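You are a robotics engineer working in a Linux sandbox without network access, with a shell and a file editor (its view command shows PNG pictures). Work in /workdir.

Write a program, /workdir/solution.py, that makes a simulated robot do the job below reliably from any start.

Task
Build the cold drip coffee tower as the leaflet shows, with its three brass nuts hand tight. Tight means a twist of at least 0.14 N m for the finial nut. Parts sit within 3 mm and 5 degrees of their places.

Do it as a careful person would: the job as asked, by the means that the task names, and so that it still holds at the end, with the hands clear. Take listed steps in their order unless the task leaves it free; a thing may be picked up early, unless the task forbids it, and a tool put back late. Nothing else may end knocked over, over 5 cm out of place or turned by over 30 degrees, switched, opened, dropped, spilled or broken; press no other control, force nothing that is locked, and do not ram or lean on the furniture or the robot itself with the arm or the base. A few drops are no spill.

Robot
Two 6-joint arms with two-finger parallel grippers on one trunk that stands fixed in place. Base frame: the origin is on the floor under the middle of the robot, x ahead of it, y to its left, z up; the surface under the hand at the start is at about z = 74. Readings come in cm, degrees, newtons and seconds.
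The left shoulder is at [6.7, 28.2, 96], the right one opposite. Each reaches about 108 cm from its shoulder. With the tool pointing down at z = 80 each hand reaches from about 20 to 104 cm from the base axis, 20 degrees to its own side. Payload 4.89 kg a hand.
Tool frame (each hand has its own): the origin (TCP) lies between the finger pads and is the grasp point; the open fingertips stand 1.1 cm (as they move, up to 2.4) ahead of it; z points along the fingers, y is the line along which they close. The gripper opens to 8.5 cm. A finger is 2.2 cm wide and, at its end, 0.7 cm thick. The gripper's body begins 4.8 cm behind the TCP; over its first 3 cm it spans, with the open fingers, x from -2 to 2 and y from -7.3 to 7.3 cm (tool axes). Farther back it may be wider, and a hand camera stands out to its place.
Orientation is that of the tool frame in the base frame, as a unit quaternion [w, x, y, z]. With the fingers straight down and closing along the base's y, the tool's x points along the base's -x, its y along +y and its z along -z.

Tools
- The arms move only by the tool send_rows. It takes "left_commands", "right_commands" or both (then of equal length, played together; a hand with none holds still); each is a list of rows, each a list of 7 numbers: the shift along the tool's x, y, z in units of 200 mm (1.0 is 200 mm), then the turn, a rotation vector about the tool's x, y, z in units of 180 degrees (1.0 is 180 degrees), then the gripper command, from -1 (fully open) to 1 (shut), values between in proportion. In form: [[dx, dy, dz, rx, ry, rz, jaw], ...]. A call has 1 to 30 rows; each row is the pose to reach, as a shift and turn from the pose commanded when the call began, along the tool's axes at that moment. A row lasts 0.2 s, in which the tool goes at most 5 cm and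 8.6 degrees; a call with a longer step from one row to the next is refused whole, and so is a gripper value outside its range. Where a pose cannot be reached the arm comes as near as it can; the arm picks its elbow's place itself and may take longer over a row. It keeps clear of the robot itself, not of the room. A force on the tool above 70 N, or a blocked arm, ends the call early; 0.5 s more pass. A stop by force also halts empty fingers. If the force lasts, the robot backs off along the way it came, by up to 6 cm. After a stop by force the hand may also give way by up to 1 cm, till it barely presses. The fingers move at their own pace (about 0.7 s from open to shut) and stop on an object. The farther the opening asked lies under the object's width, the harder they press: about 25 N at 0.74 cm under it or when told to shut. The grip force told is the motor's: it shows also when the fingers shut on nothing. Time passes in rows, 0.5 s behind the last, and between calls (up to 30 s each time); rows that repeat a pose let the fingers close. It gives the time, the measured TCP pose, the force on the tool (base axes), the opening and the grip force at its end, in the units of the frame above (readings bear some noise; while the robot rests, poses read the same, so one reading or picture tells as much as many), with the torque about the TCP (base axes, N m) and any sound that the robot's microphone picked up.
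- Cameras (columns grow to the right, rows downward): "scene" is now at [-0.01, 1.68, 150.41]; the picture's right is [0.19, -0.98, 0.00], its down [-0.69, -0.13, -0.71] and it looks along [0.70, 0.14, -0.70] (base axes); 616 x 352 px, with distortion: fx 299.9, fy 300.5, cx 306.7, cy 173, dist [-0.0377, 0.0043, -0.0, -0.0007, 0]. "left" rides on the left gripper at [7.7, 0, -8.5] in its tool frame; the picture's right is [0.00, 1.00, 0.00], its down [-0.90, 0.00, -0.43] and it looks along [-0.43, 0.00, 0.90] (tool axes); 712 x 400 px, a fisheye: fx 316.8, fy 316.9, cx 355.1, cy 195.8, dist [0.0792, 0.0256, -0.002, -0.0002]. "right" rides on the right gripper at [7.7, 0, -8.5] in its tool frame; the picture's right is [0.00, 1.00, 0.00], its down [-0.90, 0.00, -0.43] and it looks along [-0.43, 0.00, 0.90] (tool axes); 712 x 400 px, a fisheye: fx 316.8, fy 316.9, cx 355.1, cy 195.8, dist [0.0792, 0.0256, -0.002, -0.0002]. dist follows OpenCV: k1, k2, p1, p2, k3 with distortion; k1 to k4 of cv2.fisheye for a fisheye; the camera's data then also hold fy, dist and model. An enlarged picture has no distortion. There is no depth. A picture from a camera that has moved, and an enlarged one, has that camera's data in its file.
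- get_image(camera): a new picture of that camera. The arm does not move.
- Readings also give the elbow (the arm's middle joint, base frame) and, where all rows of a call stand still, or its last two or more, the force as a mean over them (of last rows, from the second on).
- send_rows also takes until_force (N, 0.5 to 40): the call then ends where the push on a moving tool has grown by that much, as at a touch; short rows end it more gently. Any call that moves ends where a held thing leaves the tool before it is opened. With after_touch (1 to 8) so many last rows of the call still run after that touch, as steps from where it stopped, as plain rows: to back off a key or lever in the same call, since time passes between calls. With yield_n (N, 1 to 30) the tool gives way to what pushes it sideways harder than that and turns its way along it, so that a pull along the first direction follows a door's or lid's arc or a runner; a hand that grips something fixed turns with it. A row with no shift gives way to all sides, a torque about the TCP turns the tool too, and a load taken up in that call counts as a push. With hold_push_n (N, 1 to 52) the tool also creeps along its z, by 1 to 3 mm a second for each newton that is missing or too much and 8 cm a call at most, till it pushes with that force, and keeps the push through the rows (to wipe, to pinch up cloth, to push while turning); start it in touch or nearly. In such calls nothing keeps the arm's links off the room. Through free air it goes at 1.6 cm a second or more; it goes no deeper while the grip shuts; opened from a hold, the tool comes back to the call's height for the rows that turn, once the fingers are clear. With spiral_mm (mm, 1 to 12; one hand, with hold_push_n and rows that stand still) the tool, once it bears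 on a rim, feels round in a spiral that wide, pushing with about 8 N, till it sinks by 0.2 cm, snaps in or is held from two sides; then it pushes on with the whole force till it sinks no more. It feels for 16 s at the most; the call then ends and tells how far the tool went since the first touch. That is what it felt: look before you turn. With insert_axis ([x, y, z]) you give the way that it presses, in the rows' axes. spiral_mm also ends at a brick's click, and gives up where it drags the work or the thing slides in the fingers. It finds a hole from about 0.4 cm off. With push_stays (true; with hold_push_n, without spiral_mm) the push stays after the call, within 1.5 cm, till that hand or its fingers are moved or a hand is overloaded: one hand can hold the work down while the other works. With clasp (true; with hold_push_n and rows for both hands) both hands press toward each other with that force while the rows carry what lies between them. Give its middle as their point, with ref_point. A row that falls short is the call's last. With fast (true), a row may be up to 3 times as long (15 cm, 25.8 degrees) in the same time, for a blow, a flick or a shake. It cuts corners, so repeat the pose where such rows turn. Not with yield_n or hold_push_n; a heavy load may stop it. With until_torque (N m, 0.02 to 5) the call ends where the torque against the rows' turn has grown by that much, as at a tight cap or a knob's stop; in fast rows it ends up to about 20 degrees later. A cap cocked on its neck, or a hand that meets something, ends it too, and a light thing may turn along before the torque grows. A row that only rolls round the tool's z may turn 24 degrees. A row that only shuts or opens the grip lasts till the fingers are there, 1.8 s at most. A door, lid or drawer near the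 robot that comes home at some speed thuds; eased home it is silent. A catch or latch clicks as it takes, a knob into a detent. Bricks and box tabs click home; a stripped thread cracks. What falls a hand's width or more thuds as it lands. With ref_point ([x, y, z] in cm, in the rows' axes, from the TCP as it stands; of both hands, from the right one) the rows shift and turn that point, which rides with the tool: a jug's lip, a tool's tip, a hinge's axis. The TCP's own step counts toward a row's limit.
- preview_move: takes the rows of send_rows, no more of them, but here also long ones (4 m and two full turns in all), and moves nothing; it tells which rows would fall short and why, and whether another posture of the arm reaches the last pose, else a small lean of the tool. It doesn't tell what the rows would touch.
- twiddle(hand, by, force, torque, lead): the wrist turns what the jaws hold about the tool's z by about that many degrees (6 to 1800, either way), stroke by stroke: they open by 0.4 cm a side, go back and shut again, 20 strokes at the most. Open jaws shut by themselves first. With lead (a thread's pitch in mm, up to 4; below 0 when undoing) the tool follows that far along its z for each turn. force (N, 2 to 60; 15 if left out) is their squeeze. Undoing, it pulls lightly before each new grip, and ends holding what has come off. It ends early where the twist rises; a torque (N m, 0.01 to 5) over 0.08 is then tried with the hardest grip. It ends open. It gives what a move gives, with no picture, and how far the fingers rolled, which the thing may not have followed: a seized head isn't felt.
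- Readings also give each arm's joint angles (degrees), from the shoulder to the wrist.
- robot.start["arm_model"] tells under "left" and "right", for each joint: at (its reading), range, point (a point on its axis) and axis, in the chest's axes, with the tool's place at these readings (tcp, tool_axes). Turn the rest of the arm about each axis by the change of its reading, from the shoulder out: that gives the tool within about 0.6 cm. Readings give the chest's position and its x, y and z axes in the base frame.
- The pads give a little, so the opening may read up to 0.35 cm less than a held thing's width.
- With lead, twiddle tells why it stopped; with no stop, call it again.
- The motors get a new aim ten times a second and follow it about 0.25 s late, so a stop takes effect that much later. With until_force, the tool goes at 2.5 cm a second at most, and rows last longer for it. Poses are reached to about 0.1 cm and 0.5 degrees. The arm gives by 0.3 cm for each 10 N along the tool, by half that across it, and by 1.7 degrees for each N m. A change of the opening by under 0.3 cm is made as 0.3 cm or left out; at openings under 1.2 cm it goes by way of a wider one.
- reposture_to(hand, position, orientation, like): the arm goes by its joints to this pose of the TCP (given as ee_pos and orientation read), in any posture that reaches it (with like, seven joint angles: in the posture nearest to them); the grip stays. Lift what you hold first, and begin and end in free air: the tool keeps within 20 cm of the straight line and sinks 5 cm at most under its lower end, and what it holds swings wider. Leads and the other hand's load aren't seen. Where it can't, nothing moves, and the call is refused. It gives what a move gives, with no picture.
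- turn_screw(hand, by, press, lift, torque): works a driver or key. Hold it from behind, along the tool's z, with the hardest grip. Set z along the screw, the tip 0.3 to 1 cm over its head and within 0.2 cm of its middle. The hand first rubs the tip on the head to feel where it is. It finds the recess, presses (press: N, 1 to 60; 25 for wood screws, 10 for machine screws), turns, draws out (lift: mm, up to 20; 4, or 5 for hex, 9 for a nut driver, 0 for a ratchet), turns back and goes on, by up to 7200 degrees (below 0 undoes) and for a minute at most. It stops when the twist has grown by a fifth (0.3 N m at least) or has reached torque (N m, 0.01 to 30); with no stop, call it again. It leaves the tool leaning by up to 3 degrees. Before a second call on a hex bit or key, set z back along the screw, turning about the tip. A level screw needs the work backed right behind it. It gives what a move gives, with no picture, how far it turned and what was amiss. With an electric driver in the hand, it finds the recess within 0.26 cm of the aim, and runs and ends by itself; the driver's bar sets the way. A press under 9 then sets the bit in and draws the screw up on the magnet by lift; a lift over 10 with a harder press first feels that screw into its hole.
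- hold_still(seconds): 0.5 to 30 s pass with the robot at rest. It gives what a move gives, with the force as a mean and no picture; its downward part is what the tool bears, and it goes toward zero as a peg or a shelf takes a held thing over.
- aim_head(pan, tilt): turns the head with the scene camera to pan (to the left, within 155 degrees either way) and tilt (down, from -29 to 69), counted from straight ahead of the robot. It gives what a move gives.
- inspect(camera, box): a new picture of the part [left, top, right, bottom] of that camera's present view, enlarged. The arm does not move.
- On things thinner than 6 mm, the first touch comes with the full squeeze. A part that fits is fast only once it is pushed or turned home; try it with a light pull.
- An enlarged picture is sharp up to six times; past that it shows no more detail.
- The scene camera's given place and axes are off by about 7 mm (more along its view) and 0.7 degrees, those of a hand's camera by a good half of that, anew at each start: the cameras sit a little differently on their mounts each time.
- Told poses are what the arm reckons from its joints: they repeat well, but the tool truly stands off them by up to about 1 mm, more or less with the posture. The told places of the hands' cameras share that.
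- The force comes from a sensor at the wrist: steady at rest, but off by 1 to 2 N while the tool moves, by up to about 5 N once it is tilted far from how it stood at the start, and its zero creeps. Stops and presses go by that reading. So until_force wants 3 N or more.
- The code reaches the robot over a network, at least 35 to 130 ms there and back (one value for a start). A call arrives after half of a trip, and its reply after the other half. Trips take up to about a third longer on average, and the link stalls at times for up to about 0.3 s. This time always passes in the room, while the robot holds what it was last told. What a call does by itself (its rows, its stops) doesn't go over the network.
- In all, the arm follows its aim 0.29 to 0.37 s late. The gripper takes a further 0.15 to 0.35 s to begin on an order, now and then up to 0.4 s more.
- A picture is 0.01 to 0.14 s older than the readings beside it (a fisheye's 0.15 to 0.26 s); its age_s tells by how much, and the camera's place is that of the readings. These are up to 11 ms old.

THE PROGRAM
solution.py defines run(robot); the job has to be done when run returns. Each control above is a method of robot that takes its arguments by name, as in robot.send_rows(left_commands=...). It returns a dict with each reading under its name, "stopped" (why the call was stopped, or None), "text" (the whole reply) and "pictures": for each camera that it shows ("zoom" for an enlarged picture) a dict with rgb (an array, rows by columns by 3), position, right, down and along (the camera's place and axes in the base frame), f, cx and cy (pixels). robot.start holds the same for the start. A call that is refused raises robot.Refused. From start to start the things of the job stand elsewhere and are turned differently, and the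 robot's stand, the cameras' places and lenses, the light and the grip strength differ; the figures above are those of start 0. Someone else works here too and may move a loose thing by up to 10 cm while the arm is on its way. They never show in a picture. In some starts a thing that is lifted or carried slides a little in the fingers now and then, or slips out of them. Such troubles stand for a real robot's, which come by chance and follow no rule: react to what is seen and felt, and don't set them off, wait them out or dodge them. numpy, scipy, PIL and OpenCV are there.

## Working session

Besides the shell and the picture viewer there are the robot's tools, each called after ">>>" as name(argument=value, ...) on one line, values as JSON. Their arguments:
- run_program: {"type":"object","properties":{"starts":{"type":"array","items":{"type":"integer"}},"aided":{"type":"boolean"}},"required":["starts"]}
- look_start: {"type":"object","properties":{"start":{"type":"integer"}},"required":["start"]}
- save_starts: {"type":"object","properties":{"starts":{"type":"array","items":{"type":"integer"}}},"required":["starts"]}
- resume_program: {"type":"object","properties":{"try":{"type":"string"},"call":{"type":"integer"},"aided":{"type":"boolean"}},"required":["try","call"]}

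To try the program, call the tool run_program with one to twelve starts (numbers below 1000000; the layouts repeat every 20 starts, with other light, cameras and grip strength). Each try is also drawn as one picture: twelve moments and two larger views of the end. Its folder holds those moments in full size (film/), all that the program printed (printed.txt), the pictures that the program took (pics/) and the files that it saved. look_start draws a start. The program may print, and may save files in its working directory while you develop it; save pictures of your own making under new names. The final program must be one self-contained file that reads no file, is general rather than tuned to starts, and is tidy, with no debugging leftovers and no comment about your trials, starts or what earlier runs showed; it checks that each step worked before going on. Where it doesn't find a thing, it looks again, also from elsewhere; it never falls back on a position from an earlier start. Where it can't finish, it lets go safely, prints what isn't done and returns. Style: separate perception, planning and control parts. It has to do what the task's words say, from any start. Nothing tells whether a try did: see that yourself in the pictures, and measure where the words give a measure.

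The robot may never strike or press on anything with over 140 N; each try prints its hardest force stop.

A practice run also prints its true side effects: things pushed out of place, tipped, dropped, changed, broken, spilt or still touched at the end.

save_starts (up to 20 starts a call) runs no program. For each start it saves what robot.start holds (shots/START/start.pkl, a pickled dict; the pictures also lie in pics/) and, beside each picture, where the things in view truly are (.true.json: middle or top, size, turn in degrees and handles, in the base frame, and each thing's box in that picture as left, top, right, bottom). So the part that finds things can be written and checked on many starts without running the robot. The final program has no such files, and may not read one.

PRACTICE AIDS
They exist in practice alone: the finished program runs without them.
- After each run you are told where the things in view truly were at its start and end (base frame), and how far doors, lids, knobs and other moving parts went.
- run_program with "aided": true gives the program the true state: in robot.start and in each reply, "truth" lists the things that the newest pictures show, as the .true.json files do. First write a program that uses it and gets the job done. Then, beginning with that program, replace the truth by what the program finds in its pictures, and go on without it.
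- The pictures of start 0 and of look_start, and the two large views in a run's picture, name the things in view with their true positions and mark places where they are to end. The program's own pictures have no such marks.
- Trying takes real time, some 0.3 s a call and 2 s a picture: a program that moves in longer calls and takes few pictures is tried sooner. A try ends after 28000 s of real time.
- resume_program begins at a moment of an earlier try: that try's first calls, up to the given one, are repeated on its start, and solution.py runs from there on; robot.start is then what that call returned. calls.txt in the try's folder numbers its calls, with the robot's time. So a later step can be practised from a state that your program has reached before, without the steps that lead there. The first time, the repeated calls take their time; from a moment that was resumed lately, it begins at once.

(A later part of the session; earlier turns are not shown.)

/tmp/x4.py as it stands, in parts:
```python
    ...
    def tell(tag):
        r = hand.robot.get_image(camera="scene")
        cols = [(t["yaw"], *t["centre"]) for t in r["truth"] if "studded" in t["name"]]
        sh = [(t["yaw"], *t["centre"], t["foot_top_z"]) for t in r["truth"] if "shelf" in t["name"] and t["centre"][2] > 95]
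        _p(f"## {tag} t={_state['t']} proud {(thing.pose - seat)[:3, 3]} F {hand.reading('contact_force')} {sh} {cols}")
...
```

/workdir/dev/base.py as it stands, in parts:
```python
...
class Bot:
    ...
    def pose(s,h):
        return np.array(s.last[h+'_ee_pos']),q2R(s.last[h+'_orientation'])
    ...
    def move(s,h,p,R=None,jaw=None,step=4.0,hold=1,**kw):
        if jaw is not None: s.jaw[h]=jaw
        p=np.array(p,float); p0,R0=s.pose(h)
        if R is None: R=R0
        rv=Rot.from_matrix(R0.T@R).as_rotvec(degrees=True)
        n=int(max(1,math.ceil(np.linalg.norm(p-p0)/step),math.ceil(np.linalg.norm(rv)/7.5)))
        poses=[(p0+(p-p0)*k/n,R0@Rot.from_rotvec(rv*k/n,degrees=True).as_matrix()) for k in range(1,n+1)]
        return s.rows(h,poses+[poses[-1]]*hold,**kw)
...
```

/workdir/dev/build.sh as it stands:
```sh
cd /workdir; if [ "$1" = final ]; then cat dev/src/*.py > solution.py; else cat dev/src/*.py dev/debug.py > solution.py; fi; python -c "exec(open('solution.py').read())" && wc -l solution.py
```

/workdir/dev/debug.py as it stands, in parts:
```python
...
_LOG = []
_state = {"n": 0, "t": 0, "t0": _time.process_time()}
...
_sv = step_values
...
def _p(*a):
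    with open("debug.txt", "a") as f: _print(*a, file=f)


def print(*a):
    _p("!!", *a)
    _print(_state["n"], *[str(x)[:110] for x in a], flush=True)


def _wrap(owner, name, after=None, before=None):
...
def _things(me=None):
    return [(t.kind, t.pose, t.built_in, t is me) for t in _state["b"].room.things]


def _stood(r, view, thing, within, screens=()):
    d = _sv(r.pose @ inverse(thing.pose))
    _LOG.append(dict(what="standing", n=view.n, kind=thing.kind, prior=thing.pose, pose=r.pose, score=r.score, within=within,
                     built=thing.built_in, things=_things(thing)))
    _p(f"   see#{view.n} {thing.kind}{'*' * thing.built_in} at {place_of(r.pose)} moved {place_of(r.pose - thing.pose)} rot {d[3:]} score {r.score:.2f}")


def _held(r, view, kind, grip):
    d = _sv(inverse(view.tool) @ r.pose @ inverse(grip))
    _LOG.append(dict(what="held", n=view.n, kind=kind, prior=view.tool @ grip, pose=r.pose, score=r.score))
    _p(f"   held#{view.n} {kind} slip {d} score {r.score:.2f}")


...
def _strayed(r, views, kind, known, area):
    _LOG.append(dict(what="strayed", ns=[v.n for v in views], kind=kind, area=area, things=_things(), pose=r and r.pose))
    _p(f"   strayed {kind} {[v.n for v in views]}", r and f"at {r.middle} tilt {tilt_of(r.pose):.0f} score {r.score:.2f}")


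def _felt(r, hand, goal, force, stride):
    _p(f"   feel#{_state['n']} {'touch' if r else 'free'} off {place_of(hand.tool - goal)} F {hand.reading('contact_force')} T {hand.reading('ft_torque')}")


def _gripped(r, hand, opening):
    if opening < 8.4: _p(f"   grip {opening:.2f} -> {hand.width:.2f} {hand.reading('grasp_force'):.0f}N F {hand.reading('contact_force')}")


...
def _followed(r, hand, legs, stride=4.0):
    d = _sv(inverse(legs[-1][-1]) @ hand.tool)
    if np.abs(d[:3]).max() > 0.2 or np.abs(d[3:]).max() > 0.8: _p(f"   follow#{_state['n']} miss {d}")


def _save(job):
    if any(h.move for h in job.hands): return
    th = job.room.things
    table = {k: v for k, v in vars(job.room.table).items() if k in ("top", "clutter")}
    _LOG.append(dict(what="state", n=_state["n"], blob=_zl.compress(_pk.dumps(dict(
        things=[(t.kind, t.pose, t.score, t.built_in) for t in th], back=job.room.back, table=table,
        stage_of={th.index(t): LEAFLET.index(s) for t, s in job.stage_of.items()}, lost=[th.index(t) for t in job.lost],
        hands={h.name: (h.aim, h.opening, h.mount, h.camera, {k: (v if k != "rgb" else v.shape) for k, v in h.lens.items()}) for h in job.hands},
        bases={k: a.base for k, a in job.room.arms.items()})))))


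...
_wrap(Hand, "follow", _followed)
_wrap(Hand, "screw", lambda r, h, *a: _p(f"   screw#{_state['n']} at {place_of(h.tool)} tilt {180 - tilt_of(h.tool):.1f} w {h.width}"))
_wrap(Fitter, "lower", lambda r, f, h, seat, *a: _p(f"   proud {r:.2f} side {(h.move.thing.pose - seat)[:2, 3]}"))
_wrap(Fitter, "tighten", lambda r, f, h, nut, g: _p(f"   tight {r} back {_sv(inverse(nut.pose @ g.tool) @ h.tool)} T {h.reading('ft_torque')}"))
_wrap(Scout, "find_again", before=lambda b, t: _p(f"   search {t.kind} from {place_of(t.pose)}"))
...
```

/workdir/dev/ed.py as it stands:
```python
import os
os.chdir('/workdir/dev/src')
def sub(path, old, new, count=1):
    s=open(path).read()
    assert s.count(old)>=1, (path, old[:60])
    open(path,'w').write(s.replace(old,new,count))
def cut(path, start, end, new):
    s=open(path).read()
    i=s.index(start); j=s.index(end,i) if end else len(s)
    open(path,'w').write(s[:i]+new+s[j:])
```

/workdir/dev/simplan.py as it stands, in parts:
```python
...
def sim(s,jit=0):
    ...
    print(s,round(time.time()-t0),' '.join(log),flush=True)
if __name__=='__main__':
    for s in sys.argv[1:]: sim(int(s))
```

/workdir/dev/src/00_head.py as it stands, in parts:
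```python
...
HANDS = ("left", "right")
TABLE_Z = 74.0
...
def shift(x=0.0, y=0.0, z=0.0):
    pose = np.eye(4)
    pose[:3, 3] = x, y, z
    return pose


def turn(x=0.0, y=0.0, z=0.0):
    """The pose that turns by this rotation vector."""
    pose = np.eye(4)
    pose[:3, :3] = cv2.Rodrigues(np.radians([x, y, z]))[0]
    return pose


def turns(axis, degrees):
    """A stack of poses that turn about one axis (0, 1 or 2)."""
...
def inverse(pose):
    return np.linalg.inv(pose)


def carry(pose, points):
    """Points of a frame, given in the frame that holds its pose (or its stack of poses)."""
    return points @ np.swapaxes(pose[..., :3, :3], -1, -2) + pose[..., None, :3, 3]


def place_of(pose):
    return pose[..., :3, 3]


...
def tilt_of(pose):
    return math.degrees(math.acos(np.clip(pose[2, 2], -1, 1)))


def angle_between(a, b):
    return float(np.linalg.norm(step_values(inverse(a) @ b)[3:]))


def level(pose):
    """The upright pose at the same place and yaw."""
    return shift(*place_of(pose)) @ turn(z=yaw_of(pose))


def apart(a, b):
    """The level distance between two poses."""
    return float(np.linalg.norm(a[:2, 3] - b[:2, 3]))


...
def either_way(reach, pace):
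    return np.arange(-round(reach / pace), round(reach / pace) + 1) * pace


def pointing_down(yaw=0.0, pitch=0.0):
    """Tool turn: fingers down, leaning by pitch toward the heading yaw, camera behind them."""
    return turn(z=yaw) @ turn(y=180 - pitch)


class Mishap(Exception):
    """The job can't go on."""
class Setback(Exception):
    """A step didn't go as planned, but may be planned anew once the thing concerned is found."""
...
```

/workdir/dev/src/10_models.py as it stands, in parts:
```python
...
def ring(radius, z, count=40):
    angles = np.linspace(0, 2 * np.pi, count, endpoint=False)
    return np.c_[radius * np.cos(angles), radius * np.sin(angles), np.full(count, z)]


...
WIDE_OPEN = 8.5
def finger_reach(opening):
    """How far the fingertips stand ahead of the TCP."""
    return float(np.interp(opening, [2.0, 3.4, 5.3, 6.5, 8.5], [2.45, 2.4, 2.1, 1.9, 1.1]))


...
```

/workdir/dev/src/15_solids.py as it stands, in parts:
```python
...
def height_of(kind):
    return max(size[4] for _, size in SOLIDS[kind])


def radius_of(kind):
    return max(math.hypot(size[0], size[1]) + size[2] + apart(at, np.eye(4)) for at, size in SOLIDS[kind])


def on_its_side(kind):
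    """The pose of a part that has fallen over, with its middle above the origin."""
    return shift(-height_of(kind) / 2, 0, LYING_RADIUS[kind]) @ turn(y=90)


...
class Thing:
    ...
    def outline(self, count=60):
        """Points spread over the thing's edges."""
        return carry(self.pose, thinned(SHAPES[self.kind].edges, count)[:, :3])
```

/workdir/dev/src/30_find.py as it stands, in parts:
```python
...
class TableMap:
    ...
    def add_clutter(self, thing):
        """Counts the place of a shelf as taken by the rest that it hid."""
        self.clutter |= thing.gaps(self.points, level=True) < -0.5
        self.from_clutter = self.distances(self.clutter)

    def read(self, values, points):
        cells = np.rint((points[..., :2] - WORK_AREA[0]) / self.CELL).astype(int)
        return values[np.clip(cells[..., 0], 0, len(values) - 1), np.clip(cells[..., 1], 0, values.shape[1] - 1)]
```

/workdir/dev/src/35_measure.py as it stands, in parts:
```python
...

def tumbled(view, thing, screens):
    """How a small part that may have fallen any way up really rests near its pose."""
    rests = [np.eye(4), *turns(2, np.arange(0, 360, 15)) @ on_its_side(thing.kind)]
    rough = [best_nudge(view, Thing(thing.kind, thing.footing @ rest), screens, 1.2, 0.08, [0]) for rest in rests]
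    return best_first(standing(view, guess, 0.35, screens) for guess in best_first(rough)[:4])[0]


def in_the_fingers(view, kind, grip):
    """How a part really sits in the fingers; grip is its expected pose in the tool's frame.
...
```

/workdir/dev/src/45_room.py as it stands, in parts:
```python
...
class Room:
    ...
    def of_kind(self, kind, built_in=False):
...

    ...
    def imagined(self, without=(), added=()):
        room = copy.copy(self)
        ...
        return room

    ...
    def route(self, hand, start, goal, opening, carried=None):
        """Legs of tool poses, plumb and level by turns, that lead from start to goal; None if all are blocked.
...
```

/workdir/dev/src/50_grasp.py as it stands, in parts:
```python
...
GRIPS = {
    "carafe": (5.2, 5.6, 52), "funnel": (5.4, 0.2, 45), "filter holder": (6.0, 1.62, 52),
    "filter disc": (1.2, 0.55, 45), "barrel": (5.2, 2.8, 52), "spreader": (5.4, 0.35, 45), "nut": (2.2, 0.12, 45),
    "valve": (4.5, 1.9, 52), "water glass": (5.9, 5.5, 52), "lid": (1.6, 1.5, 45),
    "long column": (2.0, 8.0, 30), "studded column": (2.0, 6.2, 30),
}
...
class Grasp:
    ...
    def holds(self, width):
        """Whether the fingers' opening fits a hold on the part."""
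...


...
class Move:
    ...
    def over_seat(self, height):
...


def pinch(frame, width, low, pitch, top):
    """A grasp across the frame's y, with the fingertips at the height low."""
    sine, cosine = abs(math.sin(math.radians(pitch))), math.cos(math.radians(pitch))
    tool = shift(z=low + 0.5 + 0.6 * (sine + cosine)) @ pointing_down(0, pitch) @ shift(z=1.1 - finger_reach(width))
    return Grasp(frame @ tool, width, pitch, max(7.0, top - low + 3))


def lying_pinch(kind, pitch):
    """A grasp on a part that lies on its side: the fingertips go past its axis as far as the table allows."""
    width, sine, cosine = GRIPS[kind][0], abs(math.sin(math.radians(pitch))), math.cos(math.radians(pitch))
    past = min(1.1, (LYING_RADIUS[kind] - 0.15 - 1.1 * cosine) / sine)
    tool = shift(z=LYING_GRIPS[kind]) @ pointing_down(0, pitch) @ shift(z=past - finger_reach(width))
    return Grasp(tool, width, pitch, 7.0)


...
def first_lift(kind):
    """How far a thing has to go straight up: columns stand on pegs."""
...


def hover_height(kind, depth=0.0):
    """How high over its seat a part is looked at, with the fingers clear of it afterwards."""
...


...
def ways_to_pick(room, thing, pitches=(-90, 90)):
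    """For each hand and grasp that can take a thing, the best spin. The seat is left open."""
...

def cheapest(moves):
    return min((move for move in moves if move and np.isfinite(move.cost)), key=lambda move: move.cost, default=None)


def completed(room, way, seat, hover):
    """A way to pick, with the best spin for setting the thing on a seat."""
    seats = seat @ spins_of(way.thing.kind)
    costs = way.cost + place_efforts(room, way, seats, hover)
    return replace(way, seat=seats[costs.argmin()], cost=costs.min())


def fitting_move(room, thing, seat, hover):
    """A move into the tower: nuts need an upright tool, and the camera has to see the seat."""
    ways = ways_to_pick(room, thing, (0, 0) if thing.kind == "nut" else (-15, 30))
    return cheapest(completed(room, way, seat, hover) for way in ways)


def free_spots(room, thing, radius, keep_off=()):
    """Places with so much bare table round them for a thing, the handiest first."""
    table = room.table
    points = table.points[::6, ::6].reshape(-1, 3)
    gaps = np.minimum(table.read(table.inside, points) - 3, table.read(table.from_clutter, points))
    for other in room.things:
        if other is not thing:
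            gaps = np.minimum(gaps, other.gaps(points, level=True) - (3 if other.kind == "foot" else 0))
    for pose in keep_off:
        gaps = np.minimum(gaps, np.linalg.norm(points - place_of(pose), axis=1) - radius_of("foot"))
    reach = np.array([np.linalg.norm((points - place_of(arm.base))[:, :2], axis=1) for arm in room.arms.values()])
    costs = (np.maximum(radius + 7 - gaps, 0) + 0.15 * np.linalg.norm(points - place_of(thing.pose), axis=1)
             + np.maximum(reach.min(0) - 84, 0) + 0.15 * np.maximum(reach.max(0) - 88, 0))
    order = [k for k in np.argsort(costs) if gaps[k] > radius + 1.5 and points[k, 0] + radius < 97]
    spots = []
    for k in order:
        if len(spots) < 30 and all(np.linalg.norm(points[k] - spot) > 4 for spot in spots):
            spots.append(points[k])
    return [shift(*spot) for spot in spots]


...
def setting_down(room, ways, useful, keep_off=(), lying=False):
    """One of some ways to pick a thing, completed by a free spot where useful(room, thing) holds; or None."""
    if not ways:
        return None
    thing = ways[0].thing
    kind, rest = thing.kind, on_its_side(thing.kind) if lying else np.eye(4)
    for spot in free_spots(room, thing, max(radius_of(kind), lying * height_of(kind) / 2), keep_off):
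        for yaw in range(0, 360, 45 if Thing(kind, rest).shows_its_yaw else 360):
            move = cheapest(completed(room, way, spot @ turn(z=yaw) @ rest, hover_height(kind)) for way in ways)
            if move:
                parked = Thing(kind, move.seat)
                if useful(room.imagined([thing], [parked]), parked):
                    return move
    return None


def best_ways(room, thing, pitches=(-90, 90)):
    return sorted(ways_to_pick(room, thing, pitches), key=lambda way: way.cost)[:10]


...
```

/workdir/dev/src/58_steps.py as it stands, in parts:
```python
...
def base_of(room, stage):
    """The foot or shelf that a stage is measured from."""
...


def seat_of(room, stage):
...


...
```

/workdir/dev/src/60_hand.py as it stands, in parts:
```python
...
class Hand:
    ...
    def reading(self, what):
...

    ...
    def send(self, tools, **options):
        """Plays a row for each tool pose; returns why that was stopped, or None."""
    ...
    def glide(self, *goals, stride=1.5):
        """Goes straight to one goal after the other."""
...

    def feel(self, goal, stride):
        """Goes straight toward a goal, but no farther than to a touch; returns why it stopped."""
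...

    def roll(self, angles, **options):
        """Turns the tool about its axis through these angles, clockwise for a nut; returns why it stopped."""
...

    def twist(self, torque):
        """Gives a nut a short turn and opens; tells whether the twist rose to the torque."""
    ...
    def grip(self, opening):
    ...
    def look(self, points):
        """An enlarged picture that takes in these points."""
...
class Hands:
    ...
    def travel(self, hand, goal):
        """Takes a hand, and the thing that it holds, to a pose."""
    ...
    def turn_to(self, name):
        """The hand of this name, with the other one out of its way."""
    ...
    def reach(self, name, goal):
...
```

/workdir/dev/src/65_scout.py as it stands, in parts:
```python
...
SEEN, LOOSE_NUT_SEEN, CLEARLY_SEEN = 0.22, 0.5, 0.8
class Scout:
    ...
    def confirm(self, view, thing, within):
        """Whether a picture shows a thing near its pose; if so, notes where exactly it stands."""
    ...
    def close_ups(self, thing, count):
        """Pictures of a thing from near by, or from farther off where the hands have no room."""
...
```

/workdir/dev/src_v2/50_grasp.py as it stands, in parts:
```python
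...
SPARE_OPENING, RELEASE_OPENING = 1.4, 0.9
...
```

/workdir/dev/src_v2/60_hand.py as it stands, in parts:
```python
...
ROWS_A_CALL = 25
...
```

```bash
cd /workdir/dev; cat > src/68_handle.py <<'EOF'


PECKS = np.r_[ring(0.11, 0, 6), ring(0.21, 0, 10)]
NUT_PRESS, NUT_SEATED, NUT_TORQUE = 10.0, 0.1, 0.2
LEAST_RUN, LAST_TURN, MOST_RUN = 1300, 1650, 3600


class Fitter:
    """Carries out moves, and checks each by touch and by sight."""

    def __init__(self, hands, scout, room):
        self.hands, self.scout, self.room = hands, scout, room

    def expect(self, hand, thing, within):
        if not self.scout.confirm(hand.look(thing.outline()), thing, within):
            raise Setback(f"the {thing.kind} isn't where it should be", thing)

    def take(self, move):
        """Closes the fingers on a thing."""
        hand, thing, grasp, planned = self.hands.turn_to(move.hand), move.thing, move.grasp, move.taking
        hand.opening = min(grasp.width + SPARE_OPENING, WIDE_OPEN)
        self.room.failures.append(planned)
        self.hands.travel(hand, planned @ shift(z=-grasp.back_off))
        self.expect(hand, thing, 1.0)
        if angle_between(planned, move.taking) > 10:
            raise Setback(f"the {thing.kind} lies otherwise than it seemed")
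        hand.glide(move.taking @ shift(z=-grasp.back_off))
        hand.feel(move.taking, 0.4)
        there = np.linalg.norm(place_of(move.taking - hand.tool)) < 0.4
        if there:
            hand.grip(grasp.squeeze)
        if not there or not grasp.holds(hand.width):
            self.withdraw(hand, grasp)
            raise Setback(f"the fingers didn't get hold of the {thing.kind}", thing)
        self.room.failures.pop()
        return hand

    def withdraw(self, hand, grasp):
        hand.grip(grasp.width + SPARE_OPENING)
        hand.glide(hand.tool @ shift(z=-grasp.back_off))

    def lift(self, move):
        hand, thing = self.take(move), move.thing
        if thing.kind == "shelf" and thing.pose[2, 3] > TABLE_Z + 0.4:
            self.room.table.add_clutter(thing)
        hand.move, hand.hold = move, inverse(move.grasp.tool)
        lifted = shift(z=first_lift(thing.kind)) @ hand.tool
        # A nut may lie under a shelf, and has to come out the way that the fingers went in.
        way_out = move.grasp.back_off * np.hypot(*lifted[:2, 2]) * (thing.kind == "nut")
        hand.glide(lifted, lifted @ shift(z=-way_out), stride=0.8)
        return hand

    def check_grip(self, hand, view):
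        """Notes how the held thing really sits in the fingers."""
        seen = in_the_fingers(view, hand.move.thing.kind, inverse(hand.move.grasp.tool))
        if seen.score > SEEN:
            hand.hold = inverse(view.tool) @ seen.pose

    def touch_down(self, hand, seat):
        """Lowers the held thing till it bears; returns how high over its seat that was."""
        hand.feel(shift(z=-2) @ seat @ inverse(hand.hold), 0.15)
        return (hand.move.thing.pose - seat)[2, 3]

    def lower(self, hand, seat, depth):
        """Brings the held thing just over the rim of its seat, and from there to a touch."""
        goal = seat @ inverse(hand.hold)
        hand.glide(shift(z=depth + 2.0) @ goal)
        if hand.feel(shift(z=depth + 0.6) @ goal, 0.3):
            return (hand.move.thing.pose - seat)[2, 3]
        hand.glide(shift(z=depth + 0.45) @ goal)
        return self.touch_down(hand, seat)

    def peck(self, hand, seat, proud):
        """Lifts a thing that bears on a rim, and lowers it anew toward a seat."""
        hand.glide(shift(z=0.5) @ hand.tool, shift(z=proud + 0.5) @ seat @ inverse(hand.hold), stride=0.5)
        return self.touch_down(hand, seat)

    def let_go(self, hand, grasp, hover):
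        hand.move = None
        hand.grip(grasp.width + RELEASE_OPENING)
        hand.glide(shift(z=hover) @ hand.tool, stride=1.0)

    def set_down(self, hand, move):
        """Stands the held thing on the table."""
        thing, hover = move.thing, hover_height(move.thing.kind)
        self.hands.travel(hand, move.over_seat(hover))
        self.check_grip(hand, hand.look(thing.outline()))
        if self.lower(hand, move.seat, 0) > 1.0:
            self.room.table.add_clutter(Thing(thing.kind, move.seat))
            hand.glide(move.over_seat(hover))
            raise Setback(f"something lies where the {thing.kind} was to stand")
        thing.pose = move.seat
        self.let_go(hand, move.grasp, hover)
        self.expect(hand, thing, 1.0)

    def park(self, move):
        self.set_down(self.lift(move), move)

    def draw(self, move, leg):
        """Draws the foot along by a peg."""
        hand = self.take(move)
        hand.send([pose @ move.spin @ move.grasp.tool for pose in leg])
        move.thing.pose = leg[-1]
        self.withdraw(hand, move.grasp)
        self.expect(hand, move.thing, 1.5)

    def sight_base(self, view, base):
        if not any(self.scout.confirm(view, base, within) for within in (0.3, 1.2)):
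            raise Setback(f"the {base.kind} isn't where it should be", base)

    def insert(self, hand, move, stage):
        """Brings the held part onto its seat, looking anew before each try; returns the seat."""
        thing, base, home = move.thing, base_of(self.room, stage), min(0.45, 0.55 * stage.depth)
        spin = inverse(seat_of(self.room, stage)) @ move.seat
        for yaw, pecks in ((0, 6), (0.5, 16), (-0.5, 16)):
            self.hands.travel(hand, move.over_seat(stage.hover))
            view = hand.look(thing.outline() if thing.kind == "shelf" else np.r_[thing.outline(), base.outline()])
            self.check_grip(hand, view)
            if thing.kind != "shelf":
                self.sight_base(view, base)
            seat = seat_of(self.room, stage) @ spin
            proud = self.lower(hand, seat @ turn(z=yaw), stage.depth)
            for offset in PECKS[:pecks]:
                if home < proud < stage.depth + 0.5:
                    proud = self.peck(hand, shift(*offset) @ seat @ turn(z=yaw), proud)
            if proud <= home:
                return seat
            hand.glide(shift(z=stage.hover - proud) @ hand.tool, stride=0.5)
        self.room.failures.append(move.over_seat(0))
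        raise Setback(f"the {thing.kind} doesn't go home")

    def regrip(self, hand, nut, grasp, height):
        """Lets go of a nut on its stud, winds the wrist back, and grips it so high over its pose."""
        arm, tool = self.room.arms[hand.name], shift(z=height) @ nut.pose @ grasp.tool
        hand.grip(grasp.width + RELEASE_OPENING)
        hand.roll(np.linspace(0, arm.angles(hand.tool)[5] - 130, 15))
        hand.glide(tool @ turn(z=arm.angles(tool)[5] - 130), stride=0.5)
        hand.grip(grasp.squeeze)
        if not grasp.holds(hand.width):
            self.withdraw(hand, grasp)
            raise Setback("the nut has come off its stud", nut)

    def stroke(self, hand, pace):
        """Turns a nut on with a press that keeps its column from turning along; returns how far, and if it seated."""
        arm = self.room.arms[hand.name]
        # Unpressed, the column follows the nut to the end of its play, and from there back to square.
        hand.roll([-8, -16, -16, -16, -10])
        first = arm.angles(hand.tool)[5]
        angles = np.arange(pace, first + 135, pace)[:ROWS_A_CALL - 4]
        stop = hand.roll([0] * 4 + list(angles), hold_push_n=NUT_PRESS, until_torque=NUT_SEATED)
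        return first - arm.angles(hand.tool)[5] - 10, bool(stop)

    def tighten(self, hand, nut, grasp):
        """Screws the held nut down; tells whether it came tight after its full run of thread."""
        hand.move, run_so_far, nut.pose = None, 0, shift(z=-THREAD_RUN) @ nut.pose
        while run_so_far < MOST_RUN:
            turned, seated = self.stroke(hand, 10 if run_so_far < LAST_TURN else 6)
            run_so_far += max(turned, 30)
            if seated:
                self.regrip(hand, nut, grasp, 0.15)
                if hand.twist(NUT_TORQUE):
                    return run_so_far > LEAST_RUN
            self.regrip(hand, nut, grasp, THREAD_RUN + 0.05)
        return False

    def check_seated(self, hand, thing):
        """Makes sure by sight that a part has stayed where it was let go."""
        seat, thing.built_in = thing.pose, thing.kind != "shelf"
        views = itertools.chain([hand.look(thing.outline())], self.scout.close_ups(thing, 3))
        for view in views:
            thing.pose = seat
            if self.scout.confirm(view, thing, 0.3) and is_seated(thing, seat):
                thing.pose, thing.built_in = shift(z=(seat - thing.pose)[2, 3]) @ level(thing.pose), True
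                return
        thing.built_in = False
        raise Setback(f"the {thing.kind} isn't on its seat", None if thing.pose is not seat else thing)

    def fit(self, move, stage):
        """Builds a part into the tower."""
        thing, base = move.thing, base_of(self.room, stage)
        if thing.kind == "shelf" and apart(thing.pose, base.pose) > 5:
            # A held shelf hides what it is set on, so that is measured first.
            self.sight_base(self.hands.reach(move.hand, move.over_seat(stage.hover)).look(base.outline()), base)
        hand = self.lift(move)
        thing.pose = self.insert(hand, move, stage)
        tight = thing.kind != "nut" or self.tighten(hand, thing, move.grasp)
        self.let_go(hand, move.grasp, stage.hover)
        if not tight:
            raise Mishap("a nut doesn't come tight")
        self.check_seated(hand, thing)
EOF
python - <<'EOF'
exec(open('/workdir/dev/ed.py').read())
sub('35_measure.py','''def tumbled(''','''def is_seated(thing, seat):
    """Whether a thing was seen level on its seat, as far as a picture can tell."""
    return apart(thing.pose, seat) < 0.6 and abs(thing.pose - seat)[2, 3] < 0.35 and tilt_of(thing.pose) < 2


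def tumbled(''')
s=open('/workdir/dev/debug.py').read()
s=s.replace('''def _stood(r, view, thing, within, screens=()):
''','''def _stood(r, view, thing, within, screens=()):
    if _state.get("tumbling"): return
''')
s=s.replace('''def _held(''','''def _tumbled(r, view, thing, screens):
    _state["tumbling"] = False
    _LOG.append(dict(what="tumbled", n=view.n, kind=thing.kind, prior=thing.pose, pose=r.pose, score=r.score, things=_things(thing)))
    _p(f"   tumbled#{view.n} at {r.middle} tilt {tilt_of(r.pose):.0f} score {r.score:.2f}")


def _held(''')
s=s.replace('''pose=r and r.pose))
    _p(f"   strayed {kind} {[v.n for v in views]}", r and f"at {r.middle} tilt {tilt_of(r.pose):.0f} score {r.score:.2f}")''','''poses=[t.pose for t in r]))
    _p(f"   strayed {kind} {[v.n for v in views]}", [f"at {t.middle} tilt {tilt_of(t.pose):.0f} score {t.score:.2f}" for t in r[:3]])''')
s=s.replace('def _felt(r, hand, goal, force, stride)','def _felt(r, hand, goal, stride)')
s=s.replace('''    d = _sv(inverse(legs[-1][-1]) @ hand.tool)
    if np.abs(d[:3]).max() > 0.2''','''    d = _sv(inverse(legs[-1][-1]) @ hand.tool)
    if hand.move and stride > 3: _p(f"   carry#{_state['n']} t={_state['t']}", " ".join(str(place_of(leg[-1]).round()) for leg in legs))
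    if np.abs(d[:3]).max() > 0.4''').replace("np.abs(d[3:]).max() > 0.8","np.abs(d[3:]).max() > 1.0")
s=s.replace('(h.aim, h.opening,','(None, h.opening,').replace('h.aim, h.opening, h.mount','_, h.opening, h.mount')
s=s.replace('''_wrap(Hand, "screw", lambda r, h, *a: _p(f"   screw#{_state['n']} at {place_of(h.tool)} tilt {180 - tilt_of(h.tool):.1f} w {h.width}"))''','''_wrap(Hand, "twist", lambda r, h, *a: _p(f"   twist#{_state['n']} {r} at {place_of(h.tool)} tilt {180 - tilt_of(h.tool):.1f} w {h.width}"))
_wrap(Fitter, "stroke", lambda r, f, h, pace: _p(f"   stroke#{_state['n']} {r[0]:.0f} {r[1]} at {place_of(h.tool)} F {h.reading('contact_force')} T {h.reading('ft_torque')}"))
_wrap(Fitter, "peck", lambda r, f, h, seat, *a: _p(f"   peck {r:.2f} at {place_of(h.move.thing.pose)}"))
_wrap(_G, "tumbled", _tumbled, before=lambda *a: _state.update(tumbling=True))''')
s=s.replace('''_p(f"   tight {r} back {_sv(inverse(nut.pose @ g.tool) @ h.tool)} T {h.reading('ft_torque')}")''','''_p(f"   tight {r}")''')
s=s.replace('''    if opening < 8.4: _p(''','''    if hand.reading('grasp_force') > 3 or opening < hand.width - 0.2: _p(''')
open('/workdir/dev/debug.py','w').write(s)
EOF
grep -n "aim" src/*.py debug.py; bash build.sh; time bash simall.sh
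```

```text
src/20_camera.py:236:            return np.concatenate([((view.pixels(carry(pose, points)) * normals).sum(1) - aims) / scale
src/20_camera.py:237:                                   for (view, _, pose, _), (points, normals, aims, scale) in zip(scene(trial), matches)])
2375 solution.py
0 14 park filter disc park nut Tl Tl [82. 18.]->[75. 11.] cara:l funn:l long:r long:r15 long:r15 shel:l filt:l15 filt:l15 barr:r15 spre:l stud:r stud:l15 stud:l15 shel:l20 nut:l NUT:r30 nut:l NUT:l30 nut:l valv:r15 wate:r15 lid:l15
1 10 park filter disc Tl Tl [81.  7.]->[72.  1.] cara:l funn:l long:r long:r long:r shel:l filt:l filt:r15 barr:r spre:r stud:r stud:r stud:r shel:l nut:l nut:r nut:l valv:r wate:r30 lid:r15
2 10 Tl Tl [79.  8.]->[72.  6.] cara:l15 funn:l long:r long:r15 long:r15 shel:l filt:l filt:r15 barr:r spre:r stud:r stud:r stud:r15 shel:l nut:l nut:l NUT:l30 nut:l valv:r15 wate:r30 lid:r15
3 9 Tl Tl [82. -0.]->[73. -1.] cara:l funn:l long:r long:r long:r shel:l filt:l filt:l15 barr:r spre:r stud:r stud:r stud:r15 shel:l nut:l NUT:l-38 nut:l NUT:l-38 nut:l valv:r wate:r30 lid:r15
4 12 park nut Tl Tl Tl [80. 23.]->[68. 15.] cara:l funn:l long:r long:r long:r shel:l filt:l filt:r15 barr:l15 spre:l stud:l stud:r stud:r15 shel:l nut:l nut:r NUT:r30 nut:l valv:l wate:l15 lid:r30
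5 11 park nut Tr15 Tr15 Tr15 [85.  9.]->[72.  8.] cara:l funn:l long:r long:r long:r15 shel:l filt:l filt:l-15 barr:r15 spre:r stud:r stud:r stud:r15 shel:l nut:r nut:l NUT:l30 nut:l valv:r15 wate:r30 lid:r15
6 12 park valve Tl Tl Tl [88.  5.]->[76.  5.] cara:l funn:l long:r long:r long:r15 shel:l filt:l filt:r30 barr:r spre:r stud:r stud:r stud:r15 shel:l nut:l NUT:l30 nut:l NUT:r30 nut:l valv:r15 WATER:l-45 wate:r15 lid:l15
7 12 park nut Tl Tl [82. 16.]->[74. 12.] cara:l15 funn:l long:r long:r15 long:r15 shel:l filt:l filt:r15 barr:l spre:r15 stud:r stud:r15 stud:l15 shel:l nut:l nut:r NUT:r30 nut:l VALVE:r-38 valv:r15 wate:l15 lid:l15
8 16 park nut park nut Tr Tr Tr Tr [87.  4.]->[74. -8.] cara:l funn:l long:r long:r long:r shel:l filt:l filt:r15 barr:r STUDD:r STUDD:r STUDD:r WATER:r30 SPREA:r-45 spre:l15 stud:r stud:r stud:r shel:l nut:r nut:l NUT:l-15 nut:r valv:r wate:l15 lid:r15
9 12 park filter disc park lid Tl Tl Tl [86. 19.]->[74. 11.] cara:l funn:l15 long:r long:r15 long:r15 shel:l filt:l filt:r15 barr:r15 spre:r15 stud:r stud:r15 stud:r30 shel:l nut:l nut:r NUT:l30 nut:l valv:r15 WATER:l-52 wate:l15 lid:l15
10 17 park nut park nut park water glass Tl15 Tl15 Tl Tr Tr [101.   3.]->[77.  1.] cara:l funn:l long:r long:r long:r15 shel:l filt:l filt:r15 STUDD:r STUDD:r STUDD:r BARRE:r-52 barr:r spre:r stud:r stud:r stud:r15 shel:l nut:r nut:r NUT:r30 nut:l valv:r15 wate:r15 lid:r15
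11 9 Tl [77. 14.]->[75. 10.] cara:l funn:l long:r long:r long:r15 shel:l filt:l filt:l15 barr:r15 spre:r15 stud:r stud:r15 stud:r30 shel:l nut:l nut:r NUT:r15 nut:l valv:r15 wate:r30 lid:r30
12 13 park barrel Tl Tl [83. 11.]->[74.  9.] cara:l funn:l long:r long:r long:r15 shel:l filt:l filt:r15 barr:r spre:l stud:r stud:r15 stud:r15 shel:l nut:r NUT:l30 nut:l NUT:r30 nut:l valv:r15 WATER:l-52 wate:r15 lid:r30
13 15 park filter disc Tl Tl [80. 24.]->[72. 20.] cara:l funn:l long:r long:l long:l15 shel:l filt:l filt:l15 barr:r30 spre:r15 stud:l15 stud:l15 stud:l30 shel:l NUT:l30 nut:l NUT:r30 nut:l NUT:r30 nut:l VALVE:l-45 valv:l-15 wate:r30 lid:r30
14 13 park barrel park nut Tl Tl [77. 20.]->[69. 15.] cara:l funn:l long:r long:l15 long:r shel:l filt:l filt:r15 barr:r spre:r15 stud:r stud:l stud:r15 shel:l nut:r NUT:l30 nut:l NUT:r30 nut:l valv:l30 wate:r15 lid:l30
15 13 park nut park valve Tl Tl Tl [86. 20.]->[75.  9.] cara:l funn:l long:r long:r15 long:r15 shel:l filt:l filt:r15 barr:r30 spre:l stud:r stud:r15 stud:r30 shel:l nut:l nut:r NOROUTE-CARRY NUT:r30 nut:l valv:r15 wate:l30 !!!no arm finds a way to fit the lid
16 11 park filter disc Tl [77. 15.]->[74. 11.] cara:l funn:l long:r long:r15 long:r shel:l filt:l filt:r15 barr:r spre:r15 stud:r stud:r15 stud:r30 shel:l nut:l nut:l NUT:r30 nut:l valv:r30 WATER:r-52 wate:r15 lid:r30
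17 11 Tl Tl Tl [82.  3.]->[72. -0.] cara:l funn:l long:r long:r long:r shel:l filt:l filt:r15 barr:r30 spre:r stud:r stud:r stud:r15 shel:l nut:r NUT:l30 nut:l NUT:l30 nut:l valv:r WATER:r-45 wate:r lid:r15
18 14 park nut park valve Tr Tr [81.  3.]->[74. -4.] cara:l funn:l long:r long:r long:r shel:l filt:l filt:r-15 barr:r30 spre:r15 stud:r stud:r stud:r shel:l nut:l nut:l NUT:l30 nut:r valv:r WATER:r-45 wate:r lid:r15
19 13 park nut park nut park nut Tr15 Tr15 Tl Tl [90.  9.]->[72.  3.] cara:l funn:l long:r long:r long:r shel:l filt:l filt:r15 barr:r spre:r stud:r stud:r stud:r shel:l nut:l nut:r NUT:l30 nut:l valv:r15 wate:r15 lid:r15
real	2m9.583s
user	3m56.772s
sys	0m7.745s
```

```bash
cd /workdir; cat > /tmp/a.py <<'EOF'
src=open('/workdir/dev/simplan.py').read().replace("if __name__=='__main__':","if 0:")
exec(src)
_do=do
def do(room,m,hover,log):
    global R; R=room
    if m.thing.kind in('nut','lid'): print(m.thing.kind,m.hand,m.grasp.pitch,place_of(m.thing.pose),place_of(m.seat),room.arms[m.hand].angles(m.taking),room.arms[m.hand].angles(m.over_seat(hover)))
    _do(room,m,hover,log)
sim(15)
for t in R.things: print(t.kind,place_of(t.pose),t.built_in)
lid=R.of_kind('lid')[0]
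for w in ways_to_pick(R,lid): print(w.hand,w.grasp.pitch,w.cost)
print([place_of(p)[:2] for p in free_spots(R,lid,3)])
EOF
python /tmp/a.py
```

```text
nut right 30 [81.26  3.26 74.  ] [78.4 -9.2 74. ] [ 20.962  57.729  74.006 -29.691   4.505   7.843] [ 13.688  45.776  92.089 -29.849   3.151   5.472]
nut left 0 [85.88 44.8  74.  ] [ 72.701  15.    100.77 ] [11.612 55.057 64.925 -0.    -0.    -1.612] [-11.363  30.39   60.353  -0.      0.      6.126]
nut right 0 [78.4 -9.2 74. ] [ 71.714   4.225 100.77 ] [14.716 54.522 66.01  -0.    -0.    -4.716] [ 25.57   46.09   34.102  -0.     -0.    -10.806]
nut right 30 [88.14 -1.4  74.  ] [73.6 26.8 74. ] [ 14.434  62.05   63.855 -27.512  12.461  22.504] [ 40.191  67.491  45.776 -28.452  -9.938 -17.666]
nut left 0 [73.6 26.8 74. ] [ 81.543   8.757 100.77 ] [-1.579 42.95  89.296 -0.     0.     1.579] [-14.459  52.124  23.006  -0.     -0.     -0.778]
15 13 park nut park valve Tl Tl Tl [86. 20.]->[75.  9.] cara:l funn:l long:r long:r15 long:r15 shel:l filt:l filt:r15 barr:r30 spre:l stud:r stud:r15 stud:r30 shel:l nut:l nut:r NOROUTE-CARRY NUT:r30 nut:l valv:r15 wate:l30 !!!no arm finds a way to fit the lid
foot [75.319  9.327 74.   ] True
rack [ 87.12 -20.14  74.  ] False
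long column [72.701 15.    76.   ] True
long column [81.543  8.757 76.   ] True
long column [71.714  4.225 76.   ] True
studded column [71.714  4.225 89.   ] True
studded column [72.701 15.    89.   ] True
studded column [81.543  8.757 89.   ] True
shelf [75.319  9.327 87.8  ] True
shelf [75.319  9.327 99.   ] True
carafe [75.319  9.327 76.   ] True
funnel [75.319  9.327 83.08 ] True
filter holder [75.319  9.327 87.5  ] True
filter disc [75.319  9.327 89.4  ] True
barrel [75.319  9.327 89.8  ] True
spreader [75.319  9.327 94.88 ] True
nut [ 71.714   4.225 100.77 ] True
nut [ 81.543   8.757 100.77 ] True
nut [ 72.701  15.    100.77 ] True
valve [75.319  9.327 98.8  ] True
water glass [ 75.319   9.327 100.6  ] True
lid [103.76  -2.3   74.  ] False
[array([73.6, -9.2]), array([ 73.6, -14. ]), array([ 73.6, -18.8]), array([ 73.6, -23.6]), array([78.4, -6.8]), array([ 73.6, -28.4]), array([85.6, 26.8]), array([80.8, 26.8]), array([73.6, 26.8]), array([85.6, -6.8]), array([85.6, 31.6]), array([ 76. , -33.2]), array([90.4, 24.4]), array([ 80.8, -33.2]), array([ 85.6, -33.2]), array([ 71.2, -33.2]), array([85.6, 36.4]), array([88. , 53.2]), array([ 90.4, -33.2]), array([78.4, 55.6]), array([83.2, 55.6]), array([85.6, 41.2]), array([88., 58.]), array([90.4, -6.8]), array([78.4, 60.4]), array([83.2, 60.4]), array([92.8, 19.6]), array([92.8, 14.8]), array([88. , 48.4]), array([73.6, 53.2])]
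```

```bash
cd /workdir/dev; python - <<'EOF'
exec(open('/workdir/dev/ed.py').read())
sub('50_grasp.py','''    tool = shift(z=low + 0.5 + 0.6 * (sine + cosine)) @ pointing_down(0, pitch) @ shift(z=1.1 - finger_reach(width))
''','''    pads = shift(z=low + 0.38 + 0.72 * (sine + cosine)) @ pointing_down(0, pitch)
    tool = pads @ shift(z=1.1 - finger_reach(width))
''')
cut('50_grasp.py','def cheapest(','def completed(','''def can_carry(room, move, hover):
    """Whether a free way leads from where a thing is taken or held to over its seat."""
    load = carry(inverse(move.grasp.tool), Thing(move.thing.kind, np.eye(4)).outline(80))
    lifted = shift(z=first_lift(move.thing.kind)) @ move.taking
    return room.imagined([move.thing]).route(move.hand, way_out(move, lifted), move.over_seat(hover),
                                             move.grasp.width, load) is not None


def way_out(move, lifted):
    """A nut may lie under a shelf, and has to come out the way that the fingers went in."""
    return lifted @ shift(z=-move.grasp.back_off * np.hypot(*lifted[:2, 2]) * (move.thing.kind == "nut"))


def cheapest(room, moves, hover):
    """The cheapest of some moves that can be carried through, or None."""
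    moves = sorted((move for move in moves if np.isfinite(move.cost)), key=lambda move: move.cost)
    return next((move for move in moves[:4] if can_carry(room, move, hover)), None)


''')
cut('50_grasp.py','def fitting_move(','def free_spots(','''def fitting_move(room, thing, seat, hover):
    """A move into the tower, with the tool so upright that its camera sees the seat."""
    return cheapest(room, (completed(room, way, seat, hover) for way in ways_to_pick(room, thing, (-15, 30))), hover)


def tightening_hand(room, nut):
    """The hand that is best placed to turn a nut on its stud, with its wrist going round."""
    def effort(hand):
        tool = nut.pose @ NUT_GRASP.tool
        tools = tool @ turns(2, room.arms[hand].angles(tool)[5] + either_way(140, 20))
        return room.effort(hand, np.array([tools, shift(z=4) @ tools]), NUT_GRASP.width + RELEASE_OPENING, nut).sum()

    hand = min(HANDS, key=effort)
    if np.isinf(effort(hand)):
        raise Mishap("no arm can turn the nut")
    return hand


''')
sub('50_grasp.py','''def lying_pinch(''','''NUT_GRASP = pinch(np.eye(4), *GRIPS["nut"][:2], 0, 0)


def lying_pinch(''')
cut('50_grasp.py','''    kind, rest = thing.kind, on_its_side''','def best_ways(','''    kind, rest, hover = thing.kind, on_its_side(thing.kind) if lying else np.eye(4), hover_height(thing.kind)
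    for spot in free_spots(room, thing, max(radius_of(kind), lying * height_of(kind) / 2), keep_off):
        for yaw in range(0, 360, 45 if Thing(kind, rest).shows_its_yaw else 360):
            move = cheapest(room, (completed(room, way, spot @ turn(z=yaw) @ rest, hover) for way in ways), hover)
            if move:
                parked = Thing(kind, move.seat)
                if useful(room.imagined([thing], [parked]), parked):
                    return move
    return None


''')
sub('68_handle.py','''        # A nut may lie under a shelf, and has to come out the way that the fingers went in.
        way_out = move.grasp.back_off * np.hypot(*lifted[:2, 2]) * (thing.kind == "nut")
        hand.glide(lifted, lifted @ shift(z=-way_out), stride=0.8)
''','''        hand.glide(lifted, way_out(move, lifted), stride=0.8)
''')
EOF
grep -n "shedding_move" -A8 src/50_grasp.py | head -20
```

```text
248:def shedding_move(room, move):
249-    """The move under way, changed so that it ends on a free spot of the table."""
250-    for lying in (False, True)[:1 + (move.thing.kind in LYING_RADIUS)]:
251-        shed = setting_down(room, [move], can_pick, lying=lying)
252-        if shed:
253-            return shed
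254-    raise Mishap(f"there is no free spot for the {move.thing.kind}")
255-
256-
```

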